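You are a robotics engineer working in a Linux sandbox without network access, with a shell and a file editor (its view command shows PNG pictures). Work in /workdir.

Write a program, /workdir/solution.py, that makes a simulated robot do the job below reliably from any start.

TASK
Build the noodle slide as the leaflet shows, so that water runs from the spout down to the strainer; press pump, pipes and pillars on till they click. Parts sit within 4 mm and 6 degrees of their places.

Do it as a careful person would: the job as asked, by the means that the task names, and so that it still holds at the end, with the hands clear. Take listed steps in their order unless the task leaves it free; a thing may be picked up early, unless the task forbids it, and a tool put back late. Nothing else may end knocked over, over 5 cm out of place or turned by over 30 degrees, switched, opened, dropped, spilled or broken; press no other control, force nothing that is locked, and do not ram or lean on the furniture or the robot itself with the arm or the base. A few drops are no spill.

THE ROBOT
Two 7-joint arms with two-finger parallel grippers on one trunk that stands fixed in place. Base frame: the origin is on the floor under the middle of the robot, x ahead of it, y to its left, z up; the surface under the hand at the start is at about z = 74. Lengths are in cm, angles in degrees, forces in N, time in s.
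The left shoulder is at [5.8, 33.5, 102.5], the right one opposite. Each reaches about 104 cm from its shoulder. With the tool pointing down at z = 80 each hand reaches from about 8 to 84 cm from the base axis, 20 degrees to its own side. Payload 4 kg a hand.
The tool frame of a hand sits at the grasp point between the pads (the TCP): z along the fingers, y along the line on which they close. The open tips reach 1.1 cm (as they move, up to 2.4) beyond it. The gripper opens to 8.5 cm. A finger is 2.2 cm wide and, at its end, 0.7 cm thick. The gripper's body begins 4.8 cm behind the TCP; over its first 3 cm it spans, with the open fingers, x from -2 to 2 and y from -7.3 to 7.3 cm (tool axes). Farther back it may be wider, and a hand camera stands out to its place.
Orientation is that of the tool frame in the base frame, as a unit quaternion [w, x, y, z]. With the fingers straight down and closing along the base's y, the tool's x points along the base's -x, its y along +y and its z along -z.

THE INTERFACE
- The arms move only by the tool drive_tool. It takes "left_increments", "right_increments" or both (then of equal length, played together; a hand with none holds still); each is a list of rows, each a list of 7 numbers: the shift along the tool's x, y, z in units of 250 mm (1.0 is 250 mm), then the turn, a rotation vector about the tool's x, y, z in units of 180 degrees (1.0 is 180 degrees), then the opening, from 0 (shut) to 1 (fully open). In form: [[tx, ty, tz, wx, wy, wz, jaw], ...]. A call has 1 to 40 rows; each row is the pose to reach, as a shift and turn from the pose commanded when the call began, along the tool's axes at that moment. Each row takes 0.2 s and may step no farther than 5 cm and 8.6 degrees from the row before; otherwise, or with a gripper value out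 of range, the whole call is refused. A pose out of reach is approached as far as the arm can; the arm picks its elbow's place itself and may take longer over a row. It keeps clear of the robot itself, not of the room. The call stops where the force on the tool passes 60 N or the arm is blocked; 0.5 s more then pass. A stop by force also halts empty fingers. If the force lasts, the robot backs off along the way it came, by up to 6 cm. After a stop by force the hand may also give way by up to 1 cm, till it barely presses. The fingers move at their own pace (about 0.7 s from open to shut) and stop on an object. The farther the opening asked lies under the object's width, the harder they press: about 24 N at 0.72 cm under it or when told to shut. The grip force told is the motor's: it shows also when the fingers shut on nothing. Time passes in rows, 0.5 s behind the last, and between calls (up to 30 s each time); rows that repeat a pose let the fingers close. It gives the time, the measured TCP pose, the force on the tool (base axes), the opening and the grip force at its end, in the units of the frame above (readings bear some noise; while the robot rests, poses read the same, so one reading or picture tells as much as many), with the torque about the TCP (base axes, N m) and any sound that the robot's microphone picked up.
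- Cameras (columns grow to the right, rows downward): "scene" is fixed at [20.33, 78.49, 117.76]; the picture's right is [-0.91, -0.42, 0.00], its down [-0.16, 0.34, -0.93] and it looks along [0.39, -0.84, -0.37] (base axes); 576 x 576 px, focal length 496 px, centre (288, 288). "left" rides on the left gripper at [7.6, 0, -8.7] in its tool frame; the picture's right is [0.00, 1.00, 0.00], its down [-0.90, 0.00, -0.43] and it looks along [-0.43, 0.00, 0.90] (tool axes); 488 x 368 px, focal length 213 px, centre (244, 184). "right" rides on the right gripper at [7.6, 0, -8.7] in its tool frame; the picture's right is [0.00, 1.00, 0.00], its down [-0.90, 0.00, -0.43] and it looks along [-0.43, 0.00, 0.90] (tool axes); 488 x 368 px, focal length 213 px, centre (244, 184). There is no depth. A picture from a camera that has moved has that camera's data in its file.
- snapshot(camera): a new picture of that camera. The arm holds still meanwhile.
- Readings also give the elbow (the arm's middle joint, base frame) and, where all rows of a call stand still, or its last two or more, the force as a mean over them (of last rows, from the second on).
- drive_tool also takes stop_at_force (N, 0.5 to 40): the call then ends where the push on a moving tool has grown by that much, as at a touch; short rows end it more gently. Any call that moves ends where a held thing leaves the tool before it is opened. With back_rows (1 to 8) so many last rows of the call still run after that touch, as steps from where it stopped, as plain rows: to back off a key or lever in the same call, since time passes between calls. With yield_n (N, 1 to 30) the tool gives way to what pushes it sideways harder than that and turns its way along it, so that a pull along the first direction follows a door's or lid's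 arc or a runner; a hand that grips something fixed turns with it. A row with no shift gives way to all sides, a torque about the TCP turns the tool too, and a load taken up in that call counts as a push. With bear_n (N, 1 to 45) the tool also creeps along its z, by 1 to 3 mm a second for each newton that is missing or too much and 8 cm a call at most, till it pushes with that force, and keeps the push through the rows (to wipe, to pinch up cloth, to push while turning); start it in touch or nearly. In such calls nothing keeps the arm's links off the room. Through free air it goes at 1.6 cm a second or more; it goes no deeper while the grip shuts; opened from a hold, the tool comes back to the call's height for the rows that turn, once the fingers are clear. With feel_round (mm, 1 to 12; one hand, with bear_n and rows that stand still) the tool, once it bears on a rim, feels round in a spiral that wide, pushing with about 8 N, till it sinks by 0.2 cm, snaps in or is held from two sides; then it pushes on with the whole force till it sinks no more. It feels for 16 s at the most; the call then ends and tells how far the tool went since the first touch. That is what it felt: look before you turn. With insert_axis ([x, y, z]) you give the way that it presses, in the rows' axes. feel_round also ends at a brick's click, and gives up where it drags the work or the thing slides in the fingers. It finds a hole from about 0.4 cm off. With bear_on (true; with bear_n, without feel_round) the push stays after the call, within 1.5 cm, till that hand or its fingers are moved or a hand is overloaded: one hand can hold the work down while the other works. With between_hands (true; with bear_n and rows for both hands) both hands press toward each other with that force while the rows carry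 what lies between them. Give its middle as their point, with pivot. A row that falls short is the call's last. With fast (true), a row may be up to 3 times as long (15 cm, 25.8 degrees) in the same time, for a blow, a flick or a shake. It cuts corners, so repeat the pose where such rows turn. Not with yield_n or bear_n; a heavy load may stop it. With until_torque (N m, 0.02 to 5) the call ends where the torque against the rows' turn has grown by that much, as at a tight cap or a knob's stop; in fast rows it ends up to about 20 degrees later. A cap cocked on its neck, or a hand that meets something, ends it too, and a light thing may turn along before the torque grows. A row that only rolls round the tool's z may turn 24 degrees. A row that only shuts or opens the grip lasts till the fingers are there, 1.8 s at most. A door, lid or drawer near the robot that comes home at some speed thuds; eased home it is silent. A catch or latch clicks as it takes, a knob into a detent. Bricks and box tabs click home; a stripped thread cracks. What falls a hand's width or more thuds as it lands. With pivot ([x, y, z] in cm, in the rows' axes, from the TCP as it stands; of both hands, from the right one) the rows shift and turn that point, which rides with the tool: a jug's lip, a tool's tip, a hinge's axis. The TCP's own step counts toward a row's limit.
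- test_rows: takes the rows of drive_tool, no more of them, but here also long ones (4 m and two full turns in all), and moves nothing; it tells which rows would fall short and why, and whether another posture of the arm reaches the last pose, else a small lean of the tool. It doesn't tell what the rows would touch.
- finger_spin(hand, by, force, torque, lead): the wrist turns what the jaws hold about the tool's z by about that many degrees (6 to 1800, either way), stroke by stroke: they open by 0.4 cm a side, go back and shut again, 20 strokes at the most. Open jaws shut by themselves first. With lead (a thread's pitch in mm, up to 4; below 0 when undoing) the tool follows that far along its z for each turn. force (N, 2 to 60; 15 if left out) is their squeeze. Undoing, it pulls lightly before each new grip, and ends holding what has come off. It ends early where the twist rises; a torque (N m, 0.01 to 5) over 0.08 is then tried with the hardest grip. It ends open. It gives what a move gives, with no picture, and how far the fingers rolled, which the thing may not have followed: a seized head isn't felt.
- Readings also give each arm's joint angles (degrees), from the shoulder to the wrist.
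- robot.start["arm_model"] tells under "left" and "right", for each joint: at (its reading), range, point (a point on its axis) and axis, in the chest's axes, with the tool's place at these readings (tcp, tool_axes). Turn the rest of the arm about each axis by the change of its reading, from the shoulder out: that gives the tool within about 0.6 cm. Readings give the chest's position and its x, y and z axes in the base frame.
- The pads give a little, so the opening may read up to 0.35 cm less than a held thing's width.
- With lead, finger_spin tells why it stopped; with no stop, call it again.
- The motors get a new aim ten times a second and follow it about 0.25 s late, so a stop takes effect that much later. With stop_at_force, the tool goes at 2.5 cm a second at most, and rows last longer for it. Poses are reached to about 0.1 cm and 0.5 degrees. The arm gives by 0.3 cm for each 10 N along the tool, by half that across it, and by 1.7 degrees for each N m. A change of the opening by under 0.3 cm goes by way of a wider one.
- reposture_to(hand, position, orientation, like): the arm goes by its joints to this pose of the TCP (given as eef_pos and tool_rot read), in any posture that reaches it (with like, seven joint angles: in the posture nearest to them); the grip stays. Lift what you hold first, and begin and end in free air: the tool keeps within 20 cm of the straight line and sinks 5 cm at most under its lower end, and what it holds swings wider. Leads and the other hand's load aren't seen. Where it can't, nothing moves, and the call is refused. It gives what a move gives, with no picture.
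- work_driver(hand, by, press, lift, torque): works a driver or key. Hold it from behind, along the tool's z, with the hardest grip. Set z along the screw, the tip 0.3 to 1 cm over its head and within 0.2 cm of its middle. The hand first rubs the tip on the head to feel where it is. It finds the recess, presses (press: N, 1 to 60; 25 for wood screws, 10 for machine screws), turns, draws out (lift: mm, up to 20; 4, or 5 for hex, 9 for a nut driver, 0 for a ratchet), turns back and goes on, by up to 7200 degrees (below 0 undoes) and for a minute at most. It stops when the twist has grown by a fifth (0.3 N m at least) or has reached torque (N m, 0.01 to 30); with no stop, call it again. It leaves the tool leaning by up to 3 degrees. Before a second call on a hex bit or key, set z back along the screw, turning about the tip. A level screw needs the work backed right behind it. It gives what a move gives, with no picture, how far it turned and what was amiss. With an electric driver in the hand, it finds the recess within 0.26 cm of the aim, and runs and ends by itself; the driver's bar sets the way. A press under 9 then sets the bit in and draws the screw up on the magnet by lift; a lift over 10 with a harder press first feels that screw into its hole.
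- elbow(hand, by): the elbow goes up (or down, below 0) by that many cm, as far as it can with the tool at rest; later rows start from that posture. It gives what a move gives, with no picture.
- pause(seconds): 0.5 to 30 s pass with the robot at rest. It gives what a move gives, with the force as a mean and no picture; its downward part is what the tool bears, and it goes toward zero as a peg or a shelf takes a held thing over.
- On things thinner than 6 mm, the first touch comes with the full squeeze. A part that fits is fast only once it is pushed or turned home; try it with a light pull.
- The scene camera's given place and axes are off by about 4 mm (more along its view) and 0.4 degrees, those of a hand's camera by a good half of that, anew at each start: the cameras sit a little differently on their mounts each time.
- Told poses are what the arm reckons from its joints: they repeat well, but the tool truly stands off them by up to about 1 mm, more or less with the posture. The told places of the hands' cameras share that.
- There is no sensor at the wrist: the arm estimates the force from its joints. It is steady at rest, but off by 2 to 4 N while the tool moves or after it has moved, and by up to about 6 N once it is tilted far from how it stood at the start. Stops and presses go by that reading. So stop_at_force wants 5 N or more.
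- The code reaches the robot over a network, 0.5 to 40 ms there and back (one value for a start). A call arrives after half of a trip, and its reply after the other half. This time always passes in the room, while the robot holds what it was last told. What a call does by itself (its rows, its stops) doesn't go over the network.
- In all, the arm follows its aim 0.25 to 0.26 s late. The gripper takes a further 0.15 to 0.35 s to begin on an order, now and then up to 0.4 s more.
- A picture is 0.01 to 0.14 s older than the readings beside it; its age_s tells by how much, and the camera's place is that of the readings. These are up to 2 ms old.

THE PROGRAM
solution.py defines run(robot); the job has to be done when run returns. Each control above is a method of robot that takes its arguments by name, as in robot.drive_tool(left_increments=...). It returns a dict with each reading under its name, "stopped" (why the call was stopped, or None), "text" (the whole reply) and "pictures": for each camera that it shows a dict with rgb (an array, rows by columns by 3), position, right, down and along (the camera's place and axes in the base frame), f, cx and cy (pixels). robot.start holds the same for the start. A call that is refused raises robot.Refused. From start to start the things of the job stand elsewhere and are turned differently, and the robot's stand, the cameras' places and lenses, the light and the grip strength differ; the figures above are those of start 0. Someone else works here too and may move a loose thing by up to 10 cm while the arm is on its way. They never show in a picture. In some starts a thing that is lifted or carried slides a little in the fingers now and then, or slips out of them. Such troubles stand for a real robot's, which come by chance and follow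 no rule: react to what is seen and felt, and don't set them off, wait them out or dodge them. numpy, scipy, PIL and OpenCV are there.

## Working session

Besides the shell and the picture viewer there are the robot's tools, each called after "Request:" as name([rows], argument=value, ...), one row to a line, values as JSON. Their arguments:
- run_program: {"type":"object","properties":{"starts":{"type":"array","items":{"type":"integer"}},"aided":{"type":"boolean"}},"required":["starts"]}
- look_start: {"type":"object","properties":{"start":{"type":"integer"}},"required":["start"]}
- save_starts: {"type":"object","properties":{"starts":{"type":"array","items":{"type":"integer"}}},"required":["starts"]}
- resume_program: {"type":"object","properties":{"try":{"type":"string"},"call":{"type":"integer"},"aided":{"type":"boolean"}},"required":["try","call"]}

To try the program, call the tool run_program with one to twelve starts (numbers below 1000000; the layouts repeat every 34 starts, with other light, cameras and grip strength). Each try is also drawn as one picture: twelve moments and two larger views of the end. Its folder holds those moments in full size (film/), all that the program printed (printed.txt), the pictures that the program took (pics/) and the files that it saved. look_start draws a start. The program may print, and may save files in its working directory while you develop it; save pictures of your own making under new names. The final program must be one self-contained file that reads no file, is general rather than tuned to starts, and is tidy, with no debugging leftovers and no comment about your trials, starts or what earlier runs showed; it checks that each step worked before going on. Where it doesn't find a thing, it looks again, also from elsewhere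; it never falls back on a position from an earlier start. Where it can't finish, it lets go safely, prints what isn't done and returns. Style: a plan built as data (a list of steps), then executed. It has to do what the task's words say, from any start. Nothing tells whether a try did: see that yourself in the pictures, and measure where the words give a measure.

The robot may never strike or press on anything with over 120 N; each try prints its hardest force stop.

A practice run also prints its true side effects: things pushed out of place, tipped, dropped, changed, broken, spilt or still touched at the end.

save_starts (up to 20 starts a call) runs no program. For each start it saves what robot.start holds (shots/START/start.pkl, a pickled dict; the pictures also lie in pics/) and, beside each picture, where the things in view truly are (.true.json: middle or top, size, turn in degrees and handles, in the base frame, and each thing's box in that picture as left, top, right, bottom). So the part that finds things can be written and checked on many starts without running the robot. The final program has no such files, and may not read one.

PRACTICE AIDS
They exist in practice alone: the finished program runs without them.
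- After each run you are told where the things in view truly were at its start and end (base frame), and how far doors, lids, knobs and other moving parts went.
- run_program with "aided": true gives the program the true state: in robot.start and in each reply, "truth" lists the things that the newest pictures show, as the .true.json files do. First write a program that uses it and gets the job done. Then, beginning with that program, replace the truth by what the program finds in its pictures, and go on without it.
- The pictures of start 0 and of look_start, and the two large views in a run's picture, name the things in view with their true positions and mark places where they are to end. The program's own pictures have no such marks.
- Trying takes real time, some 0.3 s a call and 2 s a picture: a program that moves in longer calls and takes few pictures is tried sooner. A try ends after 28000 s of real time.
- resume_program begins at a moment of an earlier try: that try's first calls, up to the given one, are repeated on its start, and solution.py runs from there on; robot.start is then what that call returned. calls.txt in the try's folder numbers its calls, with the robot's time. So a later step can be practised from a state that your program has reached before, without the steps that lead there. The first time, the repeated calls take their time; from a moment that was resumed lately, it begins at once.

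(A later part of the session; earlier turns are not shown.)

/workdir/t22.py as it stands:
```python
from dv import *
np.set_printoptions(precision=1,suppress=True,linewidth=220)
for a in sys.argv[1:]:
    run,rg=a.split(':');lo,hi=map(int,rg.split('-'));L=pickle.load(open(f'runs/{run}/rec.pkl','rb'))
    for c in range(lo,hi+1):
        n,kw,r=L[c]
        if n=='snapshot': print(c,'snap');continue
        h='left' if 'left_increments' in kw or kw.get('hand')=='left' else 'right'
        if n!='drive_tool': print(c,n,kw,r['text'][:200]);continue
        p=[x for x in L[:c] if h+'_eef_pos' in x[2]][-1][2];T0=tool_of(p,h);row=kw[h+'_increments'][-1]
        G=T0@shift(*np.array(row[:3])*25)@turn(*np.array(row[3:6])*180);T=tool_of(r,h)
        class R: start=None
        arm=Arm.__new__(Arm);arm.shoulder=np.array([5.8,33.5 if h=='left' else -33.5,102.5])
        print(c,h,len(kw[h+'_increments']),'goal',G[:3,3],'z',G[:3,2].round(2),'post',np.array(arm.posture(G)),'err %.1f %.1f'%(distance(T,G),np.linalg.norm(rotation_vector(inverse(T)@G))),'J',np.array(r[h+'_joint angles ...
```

```bash
cd /workdir && cat dev/p1_shapes.py dev/p3_sight.py dev/p4_search.py
```

```text
"""Builds the noodle slide in the order of its leaflet.

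Every part is known as a small mesh. The hand cameras find the parts by fitting these meshes to
their pictures, a planner chooses hand, grip and path by reach and clearance, and each step of
PLAN is checked by feel and by sight before the next one begins. Lengths in cm, angles in degrees.
"""
import itertools
from collections import Counter, namedtuple

import cv2
import numpy as np
from scipy.spatial import cKDTree
from scipy.spatial.transform import Rotation

# ---------------------------------------------------------------- poses (4 x 4 matrices)

UP = np.array([0.0, 0.0, 1.0])


def shift(x=0.0, y=0.0, z=0.0):
    pose = np.eye(4)
    pose[:3, 3] = x, y, z
    return pose


def turn(x=0.0, y=0.0, z=0.0):
    """The turn by a rotation vector."""
    pose = np.eye(4)
    pose[:3, :3] = cv2.Rodrigues(np.radians([x, y, z], dtype=float))[0]
    return pose


def twist(v):
    return shift(*v[:3]) @ turn(*v[3:6])


def inverse(pose):
    back = np.eye(4)
    back[:3, :3] = pose[:3, :3].T
    back[:3, 3] = -pose[:3, 3] @ pose[:3, :3]
    return back


def apply(pose, points):
    return np.asarray(points, float) @ pose[:3, :3].T + pose[:3, 3]


def rotation_vector(pose):
    return Rotation.from_matrix(pose[:3, :3]).as_rotvec(degrees=True)


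def angle_between(a, b):
    return np.linalg.norm(rotation_vector(inverse(a) @ b))


def turned_about(pose, point, vector):
    return shift(*point) @ turn(*vector) @ shift(*-np.asarray(point)) @ pose


def heading(pose):
    return np.degrees(np.arctan2(pose[1, 0] - pose[0, 1], pose[0, 0] + pose[1, 1]))


def lean(pose):
    return np.degrees(np.arccos(np.clip(pose[2, 2], -1, 1)))


def is_fallen(pose):
    return bool(lean(pose) > 45)


def distance(a, b):
    return np.linalg.norm(a[:3, 3] - b[:3, 3])


def wrapped(angle, period=360.0):
    return (angle + period / 2) % period - period / 2


def unit(v):
    return v / (np.linalg.norm(v, axis=-1, keepdims=True) + 1e-12)


def lattice(xs, ys, pitch, z):
    """Points on a level grid between the given bounds."""
    x, y = np.meshgrid(np.arange(xs[0], xs[1] + 1e-6, pitch), np.arange(ys[0], ys[1] + 1e-6, pitch))
    return np.stack([x.ravel(), y.ravel(), np.full(x.size, z)], 1)


# ---------------------------------------------------------------- meshes

# EDGE isn't a colour: it stands for any sharp change of colour.
DARK, WHITE, RED, YELLOW, BLUE, CYAN, GREEN, LIME, BROWN, TAN, PALE, EDGE = range(12)


def skin(rings, colour):
    """Triangles from each ring of points to the next, and their colours."""
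    a, b, c, d = rings[:-1, :-1], rings[:-1, 1:], rings[1:, 1:], rings[1:, :-1]
    triangles = np.stack([np.stack([a, b, c], 2), np.stack([a, c, d], 2)], 2).reshape(-1, 3, 3)
    return triangles, np.repeat(np.broadcast_to(colour, len(a)), 2 * a.shape[1])


def lathe(profile, colour, sides=24, arc=360.0, start=0.0):
    """The skin swept by a profile of (radius, height) that runs outward, up and inward."""
    angles = np.radians(start + np.linspace(0, arc, sides + 1))
    return skin(np.array([[(r * np.cos(a), r * np.sin(a), z) for a in angles] for r, z in profile]), colour)


def square(profile, colour):
    """The same with a square section; the profile gives half widths."""
    return lathe([(r * np.sqrt(2), z) for r, z in profile], colour, 4, start=45)


def block(low, high, colour):
    triangles, colours = square([(0, 0), (0.5, 0), (0.5, 1), (0, 1)], colour)
    return (triangles + (0.5, 0.5, 0)) * np.subtract(high, low) + low, colours


def moved(pose, piece):
    return apply(pose, piece[0]), piece[1]


class Mesh:
    """Coloured triangles, the edges between them and a cloud of points on them."""

    def __init__(self, *pieces):
        corners = np.concatenate([p[0] for p in pieces])
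        normals = np.cross(corners[:, 1] - corners[:, 0], corners[:, 2] - corners[:, 0])
        areas = np.linalg.norm(normals, axis=1) / 2
        real = areas > 1e-6
        self.corners, self.normals = corners[real], unit(normals[real])
        self.colours = np.concatenate([p[1] for p in pieces])[real]
        self.low, self.high = corners.min((0, 1)), corners.max((0, 1))
        self.box = np.array([(self.low, self.high)])
        self.middle = (self.low + self.high) / 2
        self.radius = np.linalg.norm(corners - self.middle, axis=2).max()

        self.vertices, index = np.unique(self.corners.reshape(-1, 3).round(4) + 0.0, axis=0, return_inverse=True)
        sharing = {}
        for face, triple in enumerate(index.reshape(-1, 3)):
            for pair in itertools.combinations(sorted(triple), 2):
                sharing.setdefault(pair, []).append(face)
        self.ends = self.vertices[np.array(list(sharing))]
        self.sides = np.array([(faces[0], faces[-1]) for faces in sharing.values()])
        first, second = self.sides.T
        self.creases = ((np.sum(self.normals[first] * self.normals[second], 1) < 0.77)
                        | (self.colours[first] != self.colours[second]) | (first == second))

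        random = np.random.default_rng(0)
        self.cloud_faces = random.choice(real.sum(), int(min(5 * areas.sum(), 4000)) + 20, p=areas[real] / areas[real].sum())
        mix = random.dirichlet((1, 1, 1), len(self.cloud_faces))
        self.cloud = np.einsum("nk,nkd->nd", mix, self.corners[self.cloud_faces])
        self.points = np.concatenate([self.cloud, self.vertices])


# ---------------------------------------------------------------- the hand's shape

CAMERA = shift(7.57, 0, -8.69) @ turn(y=-25.52) @ turn(z=90)
FULLY_OPEN = 8.5


def finger_tip(opening):
    """How far the finger tips reach beyond the TCP."""
    return np.sqrt(5.715 ** 2 - (opening / 2 - 0.6) ** 2) - 3.3


def finger_boxes(opening):
    """Both fingers as boxes (low corner, high corner) in the tool frame."""
    half, tip = opening / 2, finger_tip(opening)
    finger = [((-1.1, half, tip - 3.8), (1.1, half + 0.75, tip)),
              ((-1.15, half + 0.7, tip - 3.8), (1.15, half + 1.3, tip - 0.6)),
              ((-1.6, half + 0.3, tip - 5.6), (1.6, half + 2.0, tip - 3.8)),
              ((-1.0, half + 1.0, tip - 6.0), (1.0, half + 3.4, tip - 4.2)),
              ((-2.0, min(half, 2.0) + 0.1, -9.5), (2.0, half + 1.0, tip - 5.6)),
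              ((-1.0, 2.0, -9.5), (1.0, 7.3, tip - 6.0))]
    mirrored = [((low[0], -high[1], low[2]), (high[0], -low[1], high[2])) for low, high in finger]
    return np.array(finger + mirrored + [((-2.0, -4.3, -9.5), (2.0, 4.3, -4.8))])


def hand_boxes(opening):
    """The fingers, the wrist and the cameras on it."""
    return np.concatenate([finger_boxes(opening), [((-5.6, -2.0, -11.8), (-3.0, 2.0, -8.0)),
                                                   ((-3.9, -3.9, -36.0), (3.9, 3.9, -9.4)),
                                                   ((3.5, -1.6, -12.5), (10.0, 1.6, -8.2)),
                                                   ((3.5, -4.6, -19.0), (8.0, 4.6, -12.8))]])


# ---------------------------------------------------------------- pictures

WOOD_TINT = np.array([1.0, 0.92, 0.73])
ANY = (-9, -8, 400, 401)

# Hue, saturation and value of each colour, each as: none, full, full, none.
SHADES = {
    DARK: (ANY, (-1, 0, 0.5, 0.8), (-1, 0, 0.35, 0.6)),
    WHITE: (ANY, (-1, 0, 0.13, 0.25), (0.35, 0.55, 2, 3)),
    RED: ((-30, -15, 14, 24), (0.25, 0.45, 2, 3), (0.04, 0.1, 2, 3)),
    YELLOW: ((30, 37, 57, 64), (0.42, 0.62, 2, 3), (0.15, 0.3, 2, 3)),
    BLUE: ((195, 208, 235, 255), (0.15, 0.35, 2, 3), (0.12, 0.25, 2, 3)),
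    CYAN: ((172, 186, 208, 218), (0.2, 0.4, 2, 3), (0.12, 0.25, 2, 3)),
    GREEN: ((62, 78, 130, 155), (0.15, 0.35, 2, 3), (0.04, 0.1, 2, 3)),
    LIME: ((50, 60, 85, 105), (0.06, 0.16, 0.7, 0.9), (0.15, 0.3, 2, 3)),
    BROWN: ((12, 22, 34, 40), (0.35, 0.5, 2, 3), (0.08, 0.16, 2, 3)),
    TAN: ((30, 36, 50, 58), (0.28, 0.42, 0.7, 0.85), (0.15, 0.3, 2, 3)),
    PALE: ((28, 35, 58, 68), (0.05, 0.15, 0.6, 0.75), (0.3, 0.45, 2, 3)),
}


class Picture:
    """A hand camera's picture. mount is the camera's error of place; it is shared and refined later."""

    def __init__(self, shot, opening, mount, gains=None):
        self.rgb = np.asarray(shot["rgb"], np.float32)
        self.height, self.width = self.rgb.shape[:2]
        self.focal, self.centre = shot["f"], np.array([shot["cx"], shot["cy"]]) - 0.5
        self.told = np.eye(4)
        self.told[:3] = np.transpose([shot[key] for key in ("right", "down", "along", "position")])
        self.told[:3, :3] = Rotation.from_matrix(self.told[:3, :3]).as_matrix()
        self.tool, self.mount = self.told @ inverse(CAMERA), mount
        fingers = [list(itertools.product(*zip(*box))) for box in finger_boxes(opening)]
        self.free = 1 - self.covered(apply(self.tool, fingers))
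        self.free[[0, 1, -2, -1]] = self.free[:, [0, 1, -2, -1]] = 0
        self.gains = self.table_gains() if gains is None else gains

        smooth = cv2.GaussianBlur(self.rgb, (0, 0), 0.6)
        clipped = np.clip((smooth.min(2, keepdims=True) - 235) / 15, 0, 1)
        balanced = smooth * (self.gains + clipped * (1 - self.gains))
        red, green, blue = cv2.split(balanced)
        self.tones = cv2.merge([(red + green + blue) / 3, 1.3 * (red - green), (red + green) / 2 - blue])
        hue, saturation, value = cv2.split(cv2.cvtColor(balanced / 255, cv2.COLOR_RGB2HSV))
        channels = wrapped(hue - 120) + 120, saturation, value
        shades = [np.prod([np.interp(c, band, (0, 1, 1, 0)) for c, band in zip(channels, SHADES[colour])], 0)
                  for colour in sorted(SHADES)]
        slopes = np.sum(np.square(np.gradient(self.tones, axis=(0, 1))), (0, 3))
        self.shades = np.float32(shades + [cv2.GaussianBlur(slopes / (slopes + 6 ** 2), (0, 0), 1.5)])
        ground = cv2.morphologyEx(self.tones[..., 0], cv2.MORPH_OPEN, np.ones((19, 19), np.uint8))
        self.shades[PALE] *= np.interp(self.tones[..., 0] / (ground + 1), (1.05, 1.2), (0, 1))
        self.glare = np.float32(np.interp(value, (0.84, 0.95), (0, 0.55)) * (saturation < 0.4))

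    @property
    def pose(self):
        return self.told @ twist(self.mount)

    def pixels(self, points):
        """Where points given in the camera's frame show."""
        return points[..., :2] / np.maximum(points[..., 2:], 0.5) * self.focal + self.centre

    def project(self, points):
        return self.pixels(apply(inverse(self.pose), points))

    def covered(self, bodies):
        """The pixels behind convex bodies, each given by its corners."""
        mask = np.zeros((self.height, self.width), np.uint8)
        for corners in bodies:
            cv2.fillConvexPoly(mask, cv2.convexHull(self.project(corners).round().astype(np.int32)), 1)
        return cv2.dilate(mask, np.ones((3, 3), np.uint8))

    def table_gains(self):
        """The white balance that gives the table its known tint."""
        pixels = self.project(lattice((40, 75), (-50, 40), 1.0, TABLE))
        colours = self.sample(self.rgb, pixels[self.shows(pixels)])
        colours = colours[(colours.min(1) > 90) & (colours.max(1) < 252) & (colours[:, 0] > 1.08 * colours[:, 2])]
        gains = WOOD_TINT / np.median([WOOD_TINT, *(colours / colours[:, 1:2])], 0)
        return np.float32(np.clip(gains / gains[1], 0.85, 1.15))

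    def sample(self, image, pixels):
        flat = pixels.reshape(-1, 2).astype(np.float32)
        padded = np.resize(flat, (-(-len(flat) // 1024) * 1024, 2)).reshape(-1, 1024, 2)
        values = cv2.remap(image, padded, None, cv2.INTER_LINEAR).reshape(-1, *image.shape[2:])
        return values[:len(flat)].reshape(pixels.shape[:-1] + image.shape[2:])

    def cells(self, pixels):
        """Rows and columns; what lies outside the picture falls on its border."""
        return (np.clip(pixels[..., 1] + 0.5, 0, self.height - 1).astype(int),
                np.clip(pixels[..., 0] + 0.5, 0, self.width - 1).astype(int))

    def shows(self, pixels):
        return self.free[self.cells(pixels)] > 0

    def shade(self, colours, pixels):
        """How well each pixel matches its colour, from 0 to 1."""
        return self.shades[(colours, *self.cells(pixels))]


def first_hits(rays, corners):
    """For rays from the origin: the multiple of each that first meets a triangle, and which."""
    a, b, c = corners.transpose(1, 0, 2)
    edges = np.stack([np.cross(b, c), np.cross(c, a), np.cross(a, b)]).astype(np.float32)
    shares = rays.astype(np.float32) @ edges.transpose(0, 2, 1)
    within = (shares.min(0) >= 0) | (shares.max(0) <= 0)
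    with np.errstate(divide="ignore", invalid="ignore"):
        depths = np.sum(a * edges[0], 1).astype(np.float32) / shares.sum(0)
    depths = np.where(within & (depths > 0), depths, np.inf)
    return depths.min(1), depths.argmin(1)


def unhidden(points, solids):
    """Which points no solid hides; points and the solids' poses are in the camera's frame."""
    seen = points[:, 2] > 2
    ranges = np.linalg.norm(points, axis=1)
    for mesh, view in solids:
        middle = apply(view, mesh.middle)
        near = seen & (np.linalg.norm(np.cross(points, middle), axis=1) < mesh.radius * ranges)
        if near.any():
            depths = first_hits(points[near], apply(view, mesh.corners))[0]
            seen[near] = depths > 1 - 0.15 / ranges[near]
    return seen


def in_view(picture, solids):
    back = inverse(picture.pose)
    return [(mesh, back @ pose) for mesh, pose in solids]


# ---------------------------------------------------------------- fitting meshes to edges

def outline(picture, mesh, view, others=(), spacing=3.0):
    """Points on the mesh's visible edges, their normals in the picture, and the colours behind and
    before each along its normal (-1 for the background)."""
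    eye = inverse(view)[:3, 3]
    facing = np.sum((eye - mesh.corners[:, 0]) * mesh.normals, 1)[mesh.sides] > 0
    drawn = np.flatnonzero((facing[:, 0] != facing[:, 1]) | (mesh.creases & facing.any(1)))
    drawn = drawn[(apply(view, mesh.ends[drawn])[..., 2] > 2).all(1)]
    pixels = picture.pixels(apply(view, mesh.ends[drawn]))
    spans = pixels[:, 1] - pixels[:, 0]
    normals = unit(spans[:, ::-1] * (1, -1))
    colours = np.full((len(drawn), 2), -1)
    for faces, faced in zip(mesh.sides[drawn].T, facing[drawn].T):
        before = np.sum((picture.pixels(apply(view, mesh.corners[faces].mean(1))) - pixels[:, 0]) * normals, 1) > 0
        colours[faced, before[faced].astype(int)] = mesh.colours[faces[faced]]

    marks = np.concatenate([[0], np.cumsum(np.minimum(np.linalg.norm(spans, axis=1), 600))])
    along = np.arange(spacing / 2, marks[-1], spacing)
    edge = np.searchsorted(marks, along) - 1
    share = ((along - marks[edge]) / np.diff(marks)[edge])[:, None]
    points = mesh.ends[drawn[edge], 0] * (1 - share) + mesh.ends[drawn[edge], 1] * share
    seen = np.flatnonzero(picture.shows(picture.pixels(apply(view, points))))
    seen = seen[unhidden(apply(view, points[seen]), [(mesh, view), *others])]
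    return points[seen], normals[edge[seen]], colours[edge[seen]]


def edge_matches(picture, mesh, view, reach, others=()):
    """For points on the mesh's edges: the nearest fitting edge in the picture, and its strength (0 to 1)."""
    points, normals, colours = outline(picture, mesh, view, others)
    if not len(points):
        return points, normals, np.zeros(0), np.zeros(0)
    pixels = picture.pixels(apply(view, points))
    steps = np.arange(-reach - 1.25, reach + 1.3, 0.5)
    lines = pixels[:, None] + steps[:, None] * normals[:, None]
    beside = normals[:, None, ::-1] * (1, -1)
    tones = sum(picture.sample(picture.tones, lines + k * beside) for k in (-1, 0, 1)) / 3
    slopes = np.linalg.norm(tones[:, 3:] - tones[:, :-3], axis=2)
    before, here, after = slopes[:, :-2], slopes[:, 1:-1], slopes[:, 2:]
    places = steps[1:-4] + 0.75
    spots = pixels[:, None] + places[:, None] * normals[:, None]

    agreement = ((here >= before) & (here > after) & picture.shows(spots)).astype(float)
    for own, way in zip(colours.T, (-2.0, 2.0)):
        shade = picture.shade(np.where(own < 0, colours.max(1), own)[:, None], spots + way * normals[:, None])
        agreement *= np.where(own[:, None] < 0, 1 - 0.6 * shade, 0.4 + 0.6 * shade)
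    merit = agreement * here / (here + 40) * np.exp(-0.7 * (places / reach) ** 2)
    pick = np.arange(len(points)), merit.argmax(1)
    offsets = places[pick[1]] + 0.25 * (before[pick] - after[pick]) / np.minimum(before[pick] - 2 * here[pick] + after[pick], -1e-3)
    strength = agreement[pick] * here[pick] ** 2 / (here[pick] ** 2 + 15 ** 2)
    return points, normals, np.sum(pixels * normals, 1) + np.clip(offsets, -reach - 1, reach + 1), strength


def fit(mesh, pictures, views_of, spread, others=(), reaches=(4, 2.5, 1.5)):
    """Finds the numbers x for which the mesh, seen from views_of(x), lies on the pictures' edges.

    spread tells how far from zero each number is expected. Returns x and the share of the
    mesh's edges that the pictures confirm.
    """
    spread = np.asarray(spread, float)
    x, support = np.zeros(len(spread)), 0.0
    blockers = [in_view(picture, others) for picture in pictures]
    for reach in reaches:
        matches = [edge_matches(picture, mesh, view, reach, blocking)
                   for picture, view, blocking in zip(pictures, views_of(x), blockers)]
        strength = np.concatenate([match[3] for match in matches])
        if len(strength) < 12:
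            return x, 0.0

        def misses(x):
            return np.concatenate([np.sum(picture.pixels(apply(view, points)) * normals, 1) - found for picture, view,
                                   (points, normals, found, _) in zip(pictures, views_of(x), matches)])

        miss = misses(x)
        slopes = np.transpose([(misses(x + step) - miss) * 100 for step in np.diag(spread / 100)])
        for scale in (0.6 * reach, 0.4 * reach, 0.3 * reach, 0.3 * reach):
            weighted = slopes.T * strength / (1 + (miss / scale) ** 2) / (4 * scale ** 2)
            step = np.linalg.solve(weighted @ slopes + np.eye(len(x)), -weighted @ miss - x / spread)
            x, miss = x + step * spread, miss + slopes @ step
        support = np.mean(strength * np.exp(-(miss / 1.2) ** 2))
    return x, support


def fit_with_jumps(mesh, pictures, views_of, spread, jumps, others=()):
    """Like fit, but where it fits clearly better, some of the numbers may have jumped by a few times jumps."""
    x, support = fit(mesh, pictures, views_of, spread, others)
    for _ in range(2):
        trials = []
        for jump, times in itertools.product(np.diag(jumps)[np.nonzero(jumps)], (-2.5, -1, 1, 2.5)):
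            more, agreed = fit(mesh, pictures, lambda more: views_of(x + times * jump + more), spread + jump, others)
            trials.append((agreed, x + times * jump + more))
        agreed, jumped = max(trials, key=lambda trial: trial[0])
        if agreed < support + 0.05:
            break
        x, support = jumped, agreed
    return x, support


# ---------------------------------------------------------------- finding meshes by their colours

def slid(pose, x):
    """The pose moved over the table: along x, along y and round the upright."""
    return shift(x[0], x[1]) @ turned_about(pose, pose[:3, 3], (0, 0, x[2]))


def tumbled(mesh, pose, x):
    """The pose shifted by x[:3] and turned by x[3:] about the mesh's middle, in the mesh's axes."""
    return shift(*x[:3]) @ pose @ turned_about(np.eye(4), mesh.middle, x[3:])


def colour_scores(mesh, pictures, maps, poses, count):
    """For each pose: how well the pixels under count points of the mesh match their colours."""
    faces = mesh.cloud_faces[:count]
    points, normals = np.float32(mesh.cloud[:count]), np.float32(mesh.normals[faces])
    colours = mesh.colours[faces]
    worth = np.float32(np.where(colours == TAN, 0.3, 1.0))
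    scores, weights = np.zeros(len(poses)), np.full(len(poses), 0.3)
    for picture, (shades, free) in zip(pictures, maps):
        for first in range(0, len(poses), 4000):
            batch = slice(first, first + 4000)
            views = np.float32(inverse(picture.pose) @ poses[batch])
            turns = views[:, :3, :3].transpose(0, 2, 1)
            eyes = -(turns @ views[:, :3, 3:])[..., 0]
            facing = np.maximum(eyes @ normals.T - np.sum(points * normals, 1), 0) * worth
            cells = picture.cells(picture.pixels(points @ turns + views[:, None, :3, 3]))
            facing *= free[cells] / (facing.sum(1, keepdims=True) + 1e-6)
            scores[batch] += np.sum(facing * shades[(colours, *cells)], 1)
            weights[batch] += facing.sum(1)
    return scores / weights


def contrast_maps(picture, mesh, point, others):
    """The shades less their surroundings' at the mesh's scale, and the pixels that nothing else explains."""
    blur = 1 + 2 * int(2.2 * np.median(mesh.high - mesh.low) * picture.focal
                       / max(np.linalg.norm(point - picture.pose[:3, 3]), 10) / 2)
    bodies = [apply(pose, body) for other, pose in others
              for body in ([other.vertices] if other.radius < 12 else other.corners[other.colours != DARK])]
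    back = inverse(picture.pose)
    taken = picture.covered([body for body in bodies if apply(back, body)[:, 2].min() > 1])
    shades = picture.shades.copy()
    for colour in np.unique(mesh.colours):
        shades[colour] -= 0.9 * cv2.blur(shades[colour] * (1 - taken), (blur, blur))
    return shades, np.float32(picture.free * (1 - taken))


def proposals(mesh, pictures, poses, yaw_pitch, others, count, free=False):
    """The best distinct poses by colour, refined between the places and yaws that were given;
    if free, in height and tilt too."""
    def varied(pose, x):
        return tumbled(mesh, pose, x * (1, 1, 1.3, 16, 16, 0)) if free else slid(pose, x[:3] * (1, 1, yaw_pitch))

    maps = [contrast_maps(picture, mesh, poses[:, :3, 3].mean(0), others) for picture in pictures]
    poses = poses[np.argsort(-colour_scores(mesh, pictures, maps, poses, 60))[:800]]
    poses = poses[np.argsort(-colour_scores(mesh, pictures, maps, poses, 300))]
    random = np.random.default_rng(0)
    found = []
    while len(poses) and len(found) < count:
        best = poses[0]
        poses = poses[np.linalg.norm((poses - best)[:, :3] @ (*mesh.middle, 1), axis=1) > 2.5]
        for size in (1.0, 0.8, 0.6, 0.4, 0.3, 0.2) * free + (0.6, 0.3, 0.15):
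            near = np.array([best] + [varied(best, x) for x in random.normal(0, size, (50, 6))])
            best = near[colour_scores(mesh, pictures, maps, near, 300).argmax()]
        found.append(best)
    return found


def cover(mesh, pose, pictures, others):
    """How well the mesh's visible surface has its colours, and how many whole views of it that rests on."""
    points, faces = mesh.cloud[:400], mesh.cloud_faces[:400]
    colours = mesh.colours[faces]
    matched, shown, views = np.zeros(len(SHADES)), np.zeros(len(SHADES)), 0.0
    for picture in pictures:
        view = inverse(picture.pose) @ pose
        seen = apply(view, points)
        facing = np.maximum(-np.sum(unit(seen) * (mesh.normals[faces] @ view[:3, :3].T), 1), 0)
        facing[facing > 0] *= unhidden(seen[facing > 0], [(mesh, view)])
        weights = facing / (facing.sum() + 1e-6) * picture.shows(picture.pixels(seen))
        weights[weights > 0] *= unhidden(seen[weights > 0], in_view(picture, others))
        washed_out = picture.glare[picture.cells(picture.pixels(seen))] * np.isin(colours, (TAN, LIME))
        matched += np.bincount(colours, weights * np.maximum(picture.shade(colours, picture.pixels(seen)), washed_out), len(SHADES))
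        shown += np.bincount(colours, weights, len(SHADES))
        views += weights.sum()
    worth = np.sqrt(shown) * (np.arange(len(SHADES)) != DARK) + 1e-9
    return np.exp(np.average(np.log(0.05 + 0.95 * matched / (shown + 1e-9)), weights=worth)), views


def placings(rest, places, yaws):
    """The pose rest, turned by each yaw, at each place."""
    poses = np.tile([turn(z=yaw) @ rest for yaw in yaws], (len(places), 1, 1, 1))
    poses[..., :3, 3] += places[:, None]
    return poses.reshape(-1, 4, 4)
```

```bash
cd /workdir && cat t25.py | head -20; python t22.py 030_start79:283-286 | cut -c1-250; python t22.py 030_start79:392-394 | cut -c1-250; sed -n 186,200p runs/030_start79/trace.txt | cut -c1-200
```

```text
from dv import *
for a in sys.argv[1:]:
    run,rg=a.split(':');lo,hi=map(int,rg.split('-'));L=pickle.load(open(f'runs/{run}/rec.pkl','rb'))
    for c in range(lo,hi+1):
        n,kw,r=L[c]
        if n!='drive_tool': print(c,n);continue
        h='left' if 'left_increments' in kw else 'right'
        print(c,h,len(kw[h+'_increments']),r['t'],r[h+'_eef_pos'],'w',r[h+'_grip_width'],r[h+'_grip_force'],r[h+'_force'],r.get('heard'),r['stopped'])
283 snap
284 left 3 goal [ 34.4 -19.   82.8] z [-0.6 -0.  -0.8] post [ 70.9 102.  -48.2] err 0.1 0.2 J [ 45.5  72.4  -6.7  33.3 -22.8 100.  -49.2] E [ 34.5   4.8 115.3] 
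285 left 13 goal [ 33.3 -19.9  82.8] z [ 0.7  0.4 -0.6] post [  66.3   89.4 -129. ] err 0.2 17.6 J [  94.5   60.5   32.2   66.5    9.5   65.3 -105. ] E [  3.7  -3.7 122.9] 
286 left 11 goal [ 34.4 -19.   81.8] z [-0.6 -0.  -0.8] post [ 70.9 101.4 -47.8] err 0.1 0.3 J [ 45.   73.2  -8.1  33.6 -21.5  99.1 -48.9] E [ 34.8   4.9 114.7] 
392 snap
393 left 5 goal [ 27.4 -18.9  96. ] z [ 0.8 -0.  -0.6] post [53.6 70.4 55.1] err 0.0 0.1 J [ 67.4  51.1 -48.3  87.4  82.9  97.1  45.2] E [ 19.1   3.3 129.3] 
394 left 15 goal [ 34.8 -19.1  96. ] z [ 0.  0. -1.] post [64.8 79.2 28.6] err 5.5 77.4 J [ 76.5  48.3 -18.7  64.7  50.   90.1  56. ] E [ 13.8   2.7 130.6] 
[412]     misfit -> ((0.40 0.53 <[42.4  16.45 74.6 ] yaw-0.3 lean0.2>) 0.19)  
[412]     find_parts ->  chute:[49.8 39. ] chute:[56.4 35. ] chute:[40.4 33.6] chute:[65.8 35. ] red pillar:[45.  -4.6] yellow pillar:[70.3  4.7] blue pillar:[ 56.9 -14.7] brown pipe:[ 45.4 -32.2] spo
[412]     find_toppled ->  brown pipe:[ 49.7 -31.5  75.1]94 29s
[412] attempt  press the white pillar onto the white peg 0
[412] pick  T(1.4 left white pillar <[ 34.72 -18.89  74.  ] yaw88.7 lean0.0> tilt0 o4.7 [0.  0.  2.9] 0 180)
[416]     relocate ->  white pillar<[ 34.82 -19.01  74.  ] yaw89.1 lean0.0> 
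[418]       {'stop_at_force': 9.0} -> [34.9, -18.94, 76.92] F[0.2, -0.9, -2.0] w4.71  
[422]     pick ->  w3.19 hold <[-0.09 -0.12 -0.07] yaw0.3 lean0.4> 15s
[426]     check_hold -> ([-0.02 -0.01  0.01 -0.02 -0.49 -0.08] 0.44)
[426]     track_basin -> True <[51.4   6.93 74.  ] yaw-0.3 lean0.0> 
[428]       {'stop_at_force': 8.0} -> [52.97, 15.41, 78.46] F[0.3, -0.7, -0.4] w3.19 stopped in row 7 (left hand): the force on the tool changed by as much 
[429]       {'bear_n': 12.0} -> [53.02, 15.43, 77.5] F[-0.1, 1.7, 10.3] w3.19  snap
[429]     seat -> True gap -0.08 12s
[432]     track_basin -> True <[51.45  7.01 74.  ] yaw-0.4 lean0.0> 
[432]     fit_part ->   30s
```

```bash
cd /workdir && cat t48.py t57.py t56.py ed.py dv.py chk.py
```

```text
# rebuild the scene at the end of a run from its last survey -> sc_RUN.pkl (poses only)
from dv import *
import re
def rebuild(run):
    tr=open(f'runs/{run}/trace.txt').read()
    L=pickle.load(open(f'runs/{run}/rec.pkl','rb'));snaps=[k for k,l in enumerate(L) if l[0]=='snapshot']
    c=[int(x) for x in re.findall(r'\[(\d+)\]\s+find_parts',tr)][-1];ks=[k for k in snaps if k<=c][-8:]
    P,mount=run_pictures(run,keep=lambda k:k in ks)
    m=re.findall(r'track_basin -> \w+ <\[([^\]]*)\] yaw([-\d.]+)',tr)[-1]
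    sc=Scene();sc.set_basin(shift(*np.array(m[0].split(),float))@turn(z=float(m[1])))
    last=re.findall(r'\] attempt +(.*) \d+\n',tr)[-1]
    for st in PLAN:
        if st.text==last: break
        p=sc.loose(st.kind)[0];p.step=st
    sc.set_basin(sc.basin);sc.find_leaflet(P);sc.find_parts(P);sc.find_toppled(P)
    pickle.dump((sc.basin,sc.leaflet,[(p.pose,p.step and PLAN.index(p.step) if False else ([i for i,s in enumerate(PLAN) if s is p.step] or [None])[0]) for p in sc.parts]),open(f'sc_{run}.pkl','wb'))
    return sc
def scene_of(run):
    b,l,ps=pickle.load(open(f'sc_{run}.pkl','rb'));sc=Scene();sc.set_basin(b);sc.leaflet=l
    for p,(pose,i) in zip(sc.parts,ps): p.pose=pose;p.step=None if i is None else PLAN[i]
    s=pickle.load(open('shots/0/start.pkl','rb'))
    class R: start=s
    return sc,[Arm(R,'left'),Arm(R,'right')]
if __name__=='__main__':
    for run in sys.argv[1:]:
        sc=rebuild(run);st=sc.undone()[0];p=sc.loose(st.kind)[0]
        print(run,st.text,sc.basin[:3,3].round(1),None if p.pose is None else (p.pose[:3,3].round(1),p.pose[:3,2].round(2)))
from t48 import *
from t56 import solve
for run in sys.argv[1:]:
    rebuild(run);sc,arms=scene_of(run);t=time.time();print(run,solve(sc,arms,sc.undone()[0]),round(time.time()-t),flush=True)
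# Monte Carlo: a click part lies flat somewhere along its way; can the planner get it home?
from t11 import *
def solve(sc,arms,st,log=None):
    ps=[p for p in sc.loose(st.kind) if p.pose is not None];d=''
    for _ in range(9):
        if plan_transfer(sc,arms,ps,sc.basin@st.place): return True,d
        r=plan_detour(sc,arms,ps,sc.basin@st.place,0)
        if not r:
            g=is_fallen(ps[0].pose) and plan_drag(sc,arms,ps[0],0)
            if not g: return False,d
            d+=f'D{g[2][:2].round().astype(int)} ';ps[0].pose=shift(*g[2]*(1 if st.kind.period else .5))@ps[0].pose;continue
        tr,stn=r
        d+=('n' if tr.part not in ps else 'L' if is_fallen(stn) else 'U')+f'{tr.cost:.0f} ';tr.part.pose=stn
    return False,d+'loop'
def case(i,k,seed):
    rng=np.random.default_rng([i,k,seed]);sc,arms=true_scene(i)
    for st in PLAN[:k]:
        c=sorted(sc.loose(st.kind),key=lambda p:p.pose is None);c[0].step=st
    sc.set_basin(sc.basin);st=PLAN[k];p=sc.loose(st.kind)[0]
    if p.pose is None: return None
    pts=sc.points(p);tree=cKDTree(pts[pts[:,2]>74.65]);goal=(sc.basin@st.place)[:2,3];m=p.kind.mesh
    for _ in range(300):
        xy=p.pose[:2,3]+(goal-p.pose[:2,3])*rng.uniform(0,1)**1.5+rng.normal(0,4,2)
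        F=sc.settled(p.kind,shift(*xy,74)@turn(z=rng.uniform(0,360))@p.kind.fallen)
        if xy[0]>sc.basin[0,3]-21 and tree.query(apply(F,m.points))[0].min()>.25 and clearance(m.box*.6+.4*m.middle,F,pts)>0: break
    p.pose=F;return sc,arms,st,p
if __name__=='__main__':
  seed=int(sys.argv[1])
  for i in map(int,sys.argv[2:]):
    out=[];t=time.time()
    for k,st in enumerate(PLAN):
        c=st.clicks and case(i,k,seed)
        if not c: continue
        sc,arms,st,p=c;rel=(p.middle()-sc.basin[:3,3])[:2].round();inb=sc.in_basin(p.middle());ax=p.pose[:2,2].round(1)
        ok,d=solve(sc,arms,st);out.append(f"{k}{'B' if inb else ''}:{d}"+('' if ok else f'FAIL{rel}{ax}'))
    print(i,'|'.join(out),round(time.time()-t),flush=True)
def sub(f,*pairs):
    f='/workdir/dev/'+f+'.py' if '.' not in f else f
    s=open(f).read()
    for a,b in zip(pairs[::2],pairs[1::2]):
        assert a in s,(f,a);s=s.replace(a,b)
    open(f,'w').write(s)
import pickle,json,glob,sys,time
from mont import *
def lib(*names):
    return ''.join(open(f'/workdir/dev/{n}.py').read() for n in names)
exec(compile(lib('p1_shapes','p2_kit','p3_sight','p4_search','p5_arm','p6_scene','p7_plan'),'lib','exec'))
def tool_of(read,h):
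    q=read[h+'_tool_rot'];T=np.eye(4);T[:3,:3]=Rotation.from_quat([q[1],q[2],q[3],q[0]]).as_matrix();T[:3,3]=read[h+'_eef_pos'];return T
def mkpic(l,mount,gains=None):
    return Picture(l['pic'],l['read'][l['cam']+'_grip_width'],mount[l['cam']],gains and gains[l['cam']])
def overlay(pic,solids,scale=3,crop=None,pad=14,free=True):
    im=cv2.resize(np.clip(pic.rgb,0,255).astype(np.uint8),None,fx=scale,fy=scale,interpolation=cv2.INTER_CUBIC)
    vs=[(m,inverse(pic.pose)@T) for m,T in solids];allp=[]
    for m,v in vs:
        pts,n,_=outline(pic,m,v,(),2.0)
        if not len(pts): continue
        P=apply(v,pts);px=pic.pixels(P)
        ok=unhidden(P,vs)&(pic.shows(px)|(not free));allp.append(px[ok])
        for u in px[ok]: cv2.circle(im,tuple(int(k) for k in (u+.5)*scale*16-8),10,(255,0,255),-1,cv2.LINE_AA,4)
    if free:
        cs,_=cv2.findContours(cv2.resize(pic.free,None,fx=scale,fy=scale,interpolation=cv2.INTER_NEAREST),cv2.RETR_LIST,cv2.CHAIN_APPROX_NONE);cv2.drawContours(im,cs,-1,(0,255,255),1)
    if crop is True and allp and len(allp[0]):
        a=allp[0];lo=np.maximum(a.min(0)-pad,0)*scale;hi=(a.max(0)+pad)*scale
        im=im[int(lo[1]):int(hi[1]),int(lo[0]):int(hi[0])]
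    elif crop and crop is not True: im=im[crop[1]*scale:crop[3]*scale,crop[0]*scale:crop[2]*scale]
    return im.copy()
MESH=dict(pump=PUMP,sleeve=SLEEVE,pot=POT,strainer=STRAINER,green=GREEN_PIPE,brown=BROWN_PIPE,red=RED_PILLAR,yellow=YELLOW_PILLAR,blue=BLUE_PILLAR,white=WHITE_PILLAR,chute=CHUTE,spout=SPOUT);KIND=dict(MESH);MESH={k:v.mesh for k,v in KIND.items()}
NAMES={'green chute':'chute','blue filter sleeve':'sleeve','water spout':'spout','noodle strainer':'strainer','red relish pot':'pot','red pillar':'red','yellow pillar':'yellow','blue pillar':'blue','white pillar':'white','little white pump':'pump','long green pipe':'green','short brown pipe':'brown'}
def truepose(t):
    k=NAMES[t['name']];m=MESH[k]
    return k,shift(t['centre'][0],t['centre'][1],t['foot_top_z'][0])@turn(z=t['yaw'])@shift(-m.middle[0],0,0)
def start_truth(i):
    T={}
    for c in ['scene','right','left']:
        for t in json.load(open(f'/workdir/shots/{i}/pics/000_{c}.true.json'))['things']: T[(t['name'],tuple(t['centre']))]=t
    return [truepose(t) for t in T.values() if t['name'] in NAMES]
def render_labels(pic,solids,step=1):
    lab=np.full((pic.height,pic.width),-1);dep=np.full(lab.shape,np.inf);who=np.full(lab.shape,-1)
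    for k,(m,T) in enumerate(solids):
        v=inverse(pic.pose)@T;P=apply(v,m.vertices)
        if (P[:,2]<1).any(): continue
        px=pic.pixels(P);lo=np.maximum(np.floor(px.min(0)),0).astype(int);hi=np.minimum(np.ceil(px.max(0))+1,(pic.width,pic.height)).astype(int)
        if (hi<=lo).any(): continue
        X,Y=np.meshgrid(np.arange(lo[0],hi[0]),np.arange(lo[1],hi[1]));X=X.ravel();Y=Y.ravel();C=apply(v,m.corners)
        front=np.sum(C[:,0]*(m.normals@v[:3,:3].T),1)<0;C=C[front];col=m.colours[front]
        for a in range(0,len(X),8000):
            x,y=X[a:a+8000],Y[a:a+8000]
            d,f=first_hits(np.stack([(x-pic.centre[0])/pic.focal,(y-pic.centre[1])/pic.focal,x*0+1.],1),C)
            ok=d<dep[y,x];dep[y[ok],x[ok]]=d[ok];lab[y[ok],x[ok]]=col[f[ok]];who[y[ok],x[ok]]=k
    return lab,who

PAL=np.array([(40,40,60),(255,255,255),(255,0,0),(255,255,0),(0,0,255),(0,220,255),(0,160,0),(170,255,120),(130,60,0),(230,150,60),(255,200,255)],float)
def classes(pic):
    k=pic.shades.argmax(0);w=pic.shades.max(0)[...,None]
    return (PAL[k]*w+np.array([128,128,128])*(1-w)).astype(np.uint8)*pic.free[...,None]

def unpack(rep):
    rep=dict(rep)
    if rep.get('pictures'): rep['pictures']={c:{**p,'rgb':cv2.imdecode(np.frombuffer(p['rgb'],np.uint8),1)} for c,p in rep['pictures'].items()}
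    return rep
def load(run):
    return [(n,kw,unpack(r)) for n,kw,r in pickle.load(open(f'/workdir/runs/{run}/rec.pkl','rb'))]
def run_mount(run):
    import re,os
    f=f'/workdir/runs/{run}/trace.txt'
    if not os.path.exists(f): return None
    l=[l for l in open(f) if 'calibrate' in l][-1];a=re.findall(r'\[([^\]]*)\]',l)[-2:]
    return {h:np.array(v.split(),float) for h,v in zip(('left','right'),a)}
def run_pictures(run,mount=None,keep=lambda k:True):
    mount=mount or run_mount(run)
    L=load(run);s=L[0][2];mount=mount or {h:np.zeros(6) for h in('left','right')}
    w={h:s[h+'_grip_width'] for h in mount};g={h:Picture(s['pictures'][h],w[h],mount[h]).gains for h in mount};out=[]
    for k,(n,kw,r) in enumerate(L):
        for h in mount: w[h]=r.get(h+'_grip_width',w[h])
        if n=='snapshot' and keep(k):
            h=kw['camera'];p=Picture(r['pictures'][h],min(w[h],8.5),mount[h],g[h]);p.hand=h;p.w=w[h];p.call=k;p.truth=r.get('truth');out.append(p)
    return out,mount

def fit_on_table(mesh, pose, pictures, others, reaches=(4, 2.5, 1.5), spread=(0.6, 0.6, 10)):
    backs = [inverse(picture.pose) for picture in pictures]
    x, support = fit(mesh, pictures, lambda x: backs @ slid(pose, x), spread, others, reaches)
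    return slid(pose, x), support
def truths(P):
    T={}
    for p in P:
        for t in p.truth:
            if t['name'] in NAMES: T[(t['name'],tuple(np.round(t['centre'])))]=(*truepose(t),t)
    return list(T.values())
# verdict from the truth in an aided run: every part against its place in the basin's frame (basin fitted to the four pillars)
from dv import *
import re
def verdict(run):
    L=pickle.load(open(f'runs/{run}/rec.pkl','rb'));T=[]
    for n,kw,r in L[::-1][:14]:
        for t in r.get('truth') or []:
            if t['name'] in NAMES and not any(u['name']==t['name'] and np.linalg.norm(np.subtract(u['centre'],t['centre']))<1.5 for u in T): T.append(t)
    P=[(truepose(t),t['tilt']) for t in T];pl={k:p for (k,p),_ in P if k in POSTS or k=='pump'};ref={**POSTS,'pump':PUMP_PEG}
    pl={k:p for k,p in pl.items() if abs(p[2,3]-74.6)<.15}
    if len(pl)<3: return 'too few fast parts'
    a=np.array([ref[k] for k in pl]);b=np.array([p[:2,3] for p in pl.values()]);a0,b0=a-a.mean(0),b-b.mean(0)
    B=turn(z=np.degrees(np.arctan2(np.sum(a0[:,0]*b0[:,1]-a0[:,1]*b0[:,0]),np.sum(a0*b0))));B[:3,3]=(*(b.mean(0)-B[:2,:2]@a.mean(0)),74)
    bad=[];wd=wy=0
    for st in PLAN:
        c=[(distance(p,B@st.place),p,tl) for (k,p),tl in P if KIND[k] is st.kind]
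        if not c: bad.append('unseen '+st.kind.name);continue
        d,p,tl=min(c,key=lambda v:v[0]);y=abs(wrapped(heading(p)-heading(B@st.place),st.kind.period)) if st.kind.period else 0
        if d>.35 or y>4.5 or tl>3: bad.append(f'{st.kind.name} d{d:.2f} y{y:.0f} t{tl}')
        else: wd,wy=max(wd,d),max(wy,y)
    return f'{"OK" if not bad else bad} worst {wd:.2f}cm {wy:.1f}deg basin yaw {heading(B):.1f}'
for pat in sys.argv[1:]:
  for d in sorted(glob.glob(f'runs/{pat}*')):
    run=d[5:];tr=open(d+'/trace.txt').read()
    jumps=[m for m in re.findall(r'\[(\d+)\]\s+check_hold -> \(\[([^\]]*)\] ([\d.]+)',tr) if (np.abs(np.array(m[1].split(),float))>(.2,.2,.22,2,2,2)).any() or float(m[2])<.28]
    q=[float(x) for x in re.findall(r'misfit -> \(\(([\d.]+)',tr)]
    print(run,verdict(run),'feels',tr.count('feel_round'),'minq',min(q,default=0))
    for m in jumps: print('     slide',m[0],np.array(m[1].split(),float),m[2])
    for l in tr.split('\n'):
        if re.search(r'!! (attempt|look_again)|TEST DROP|thud|Error|plan_detour|seat -> False|passed its|blocked',l): print('    ',l[:170])
```

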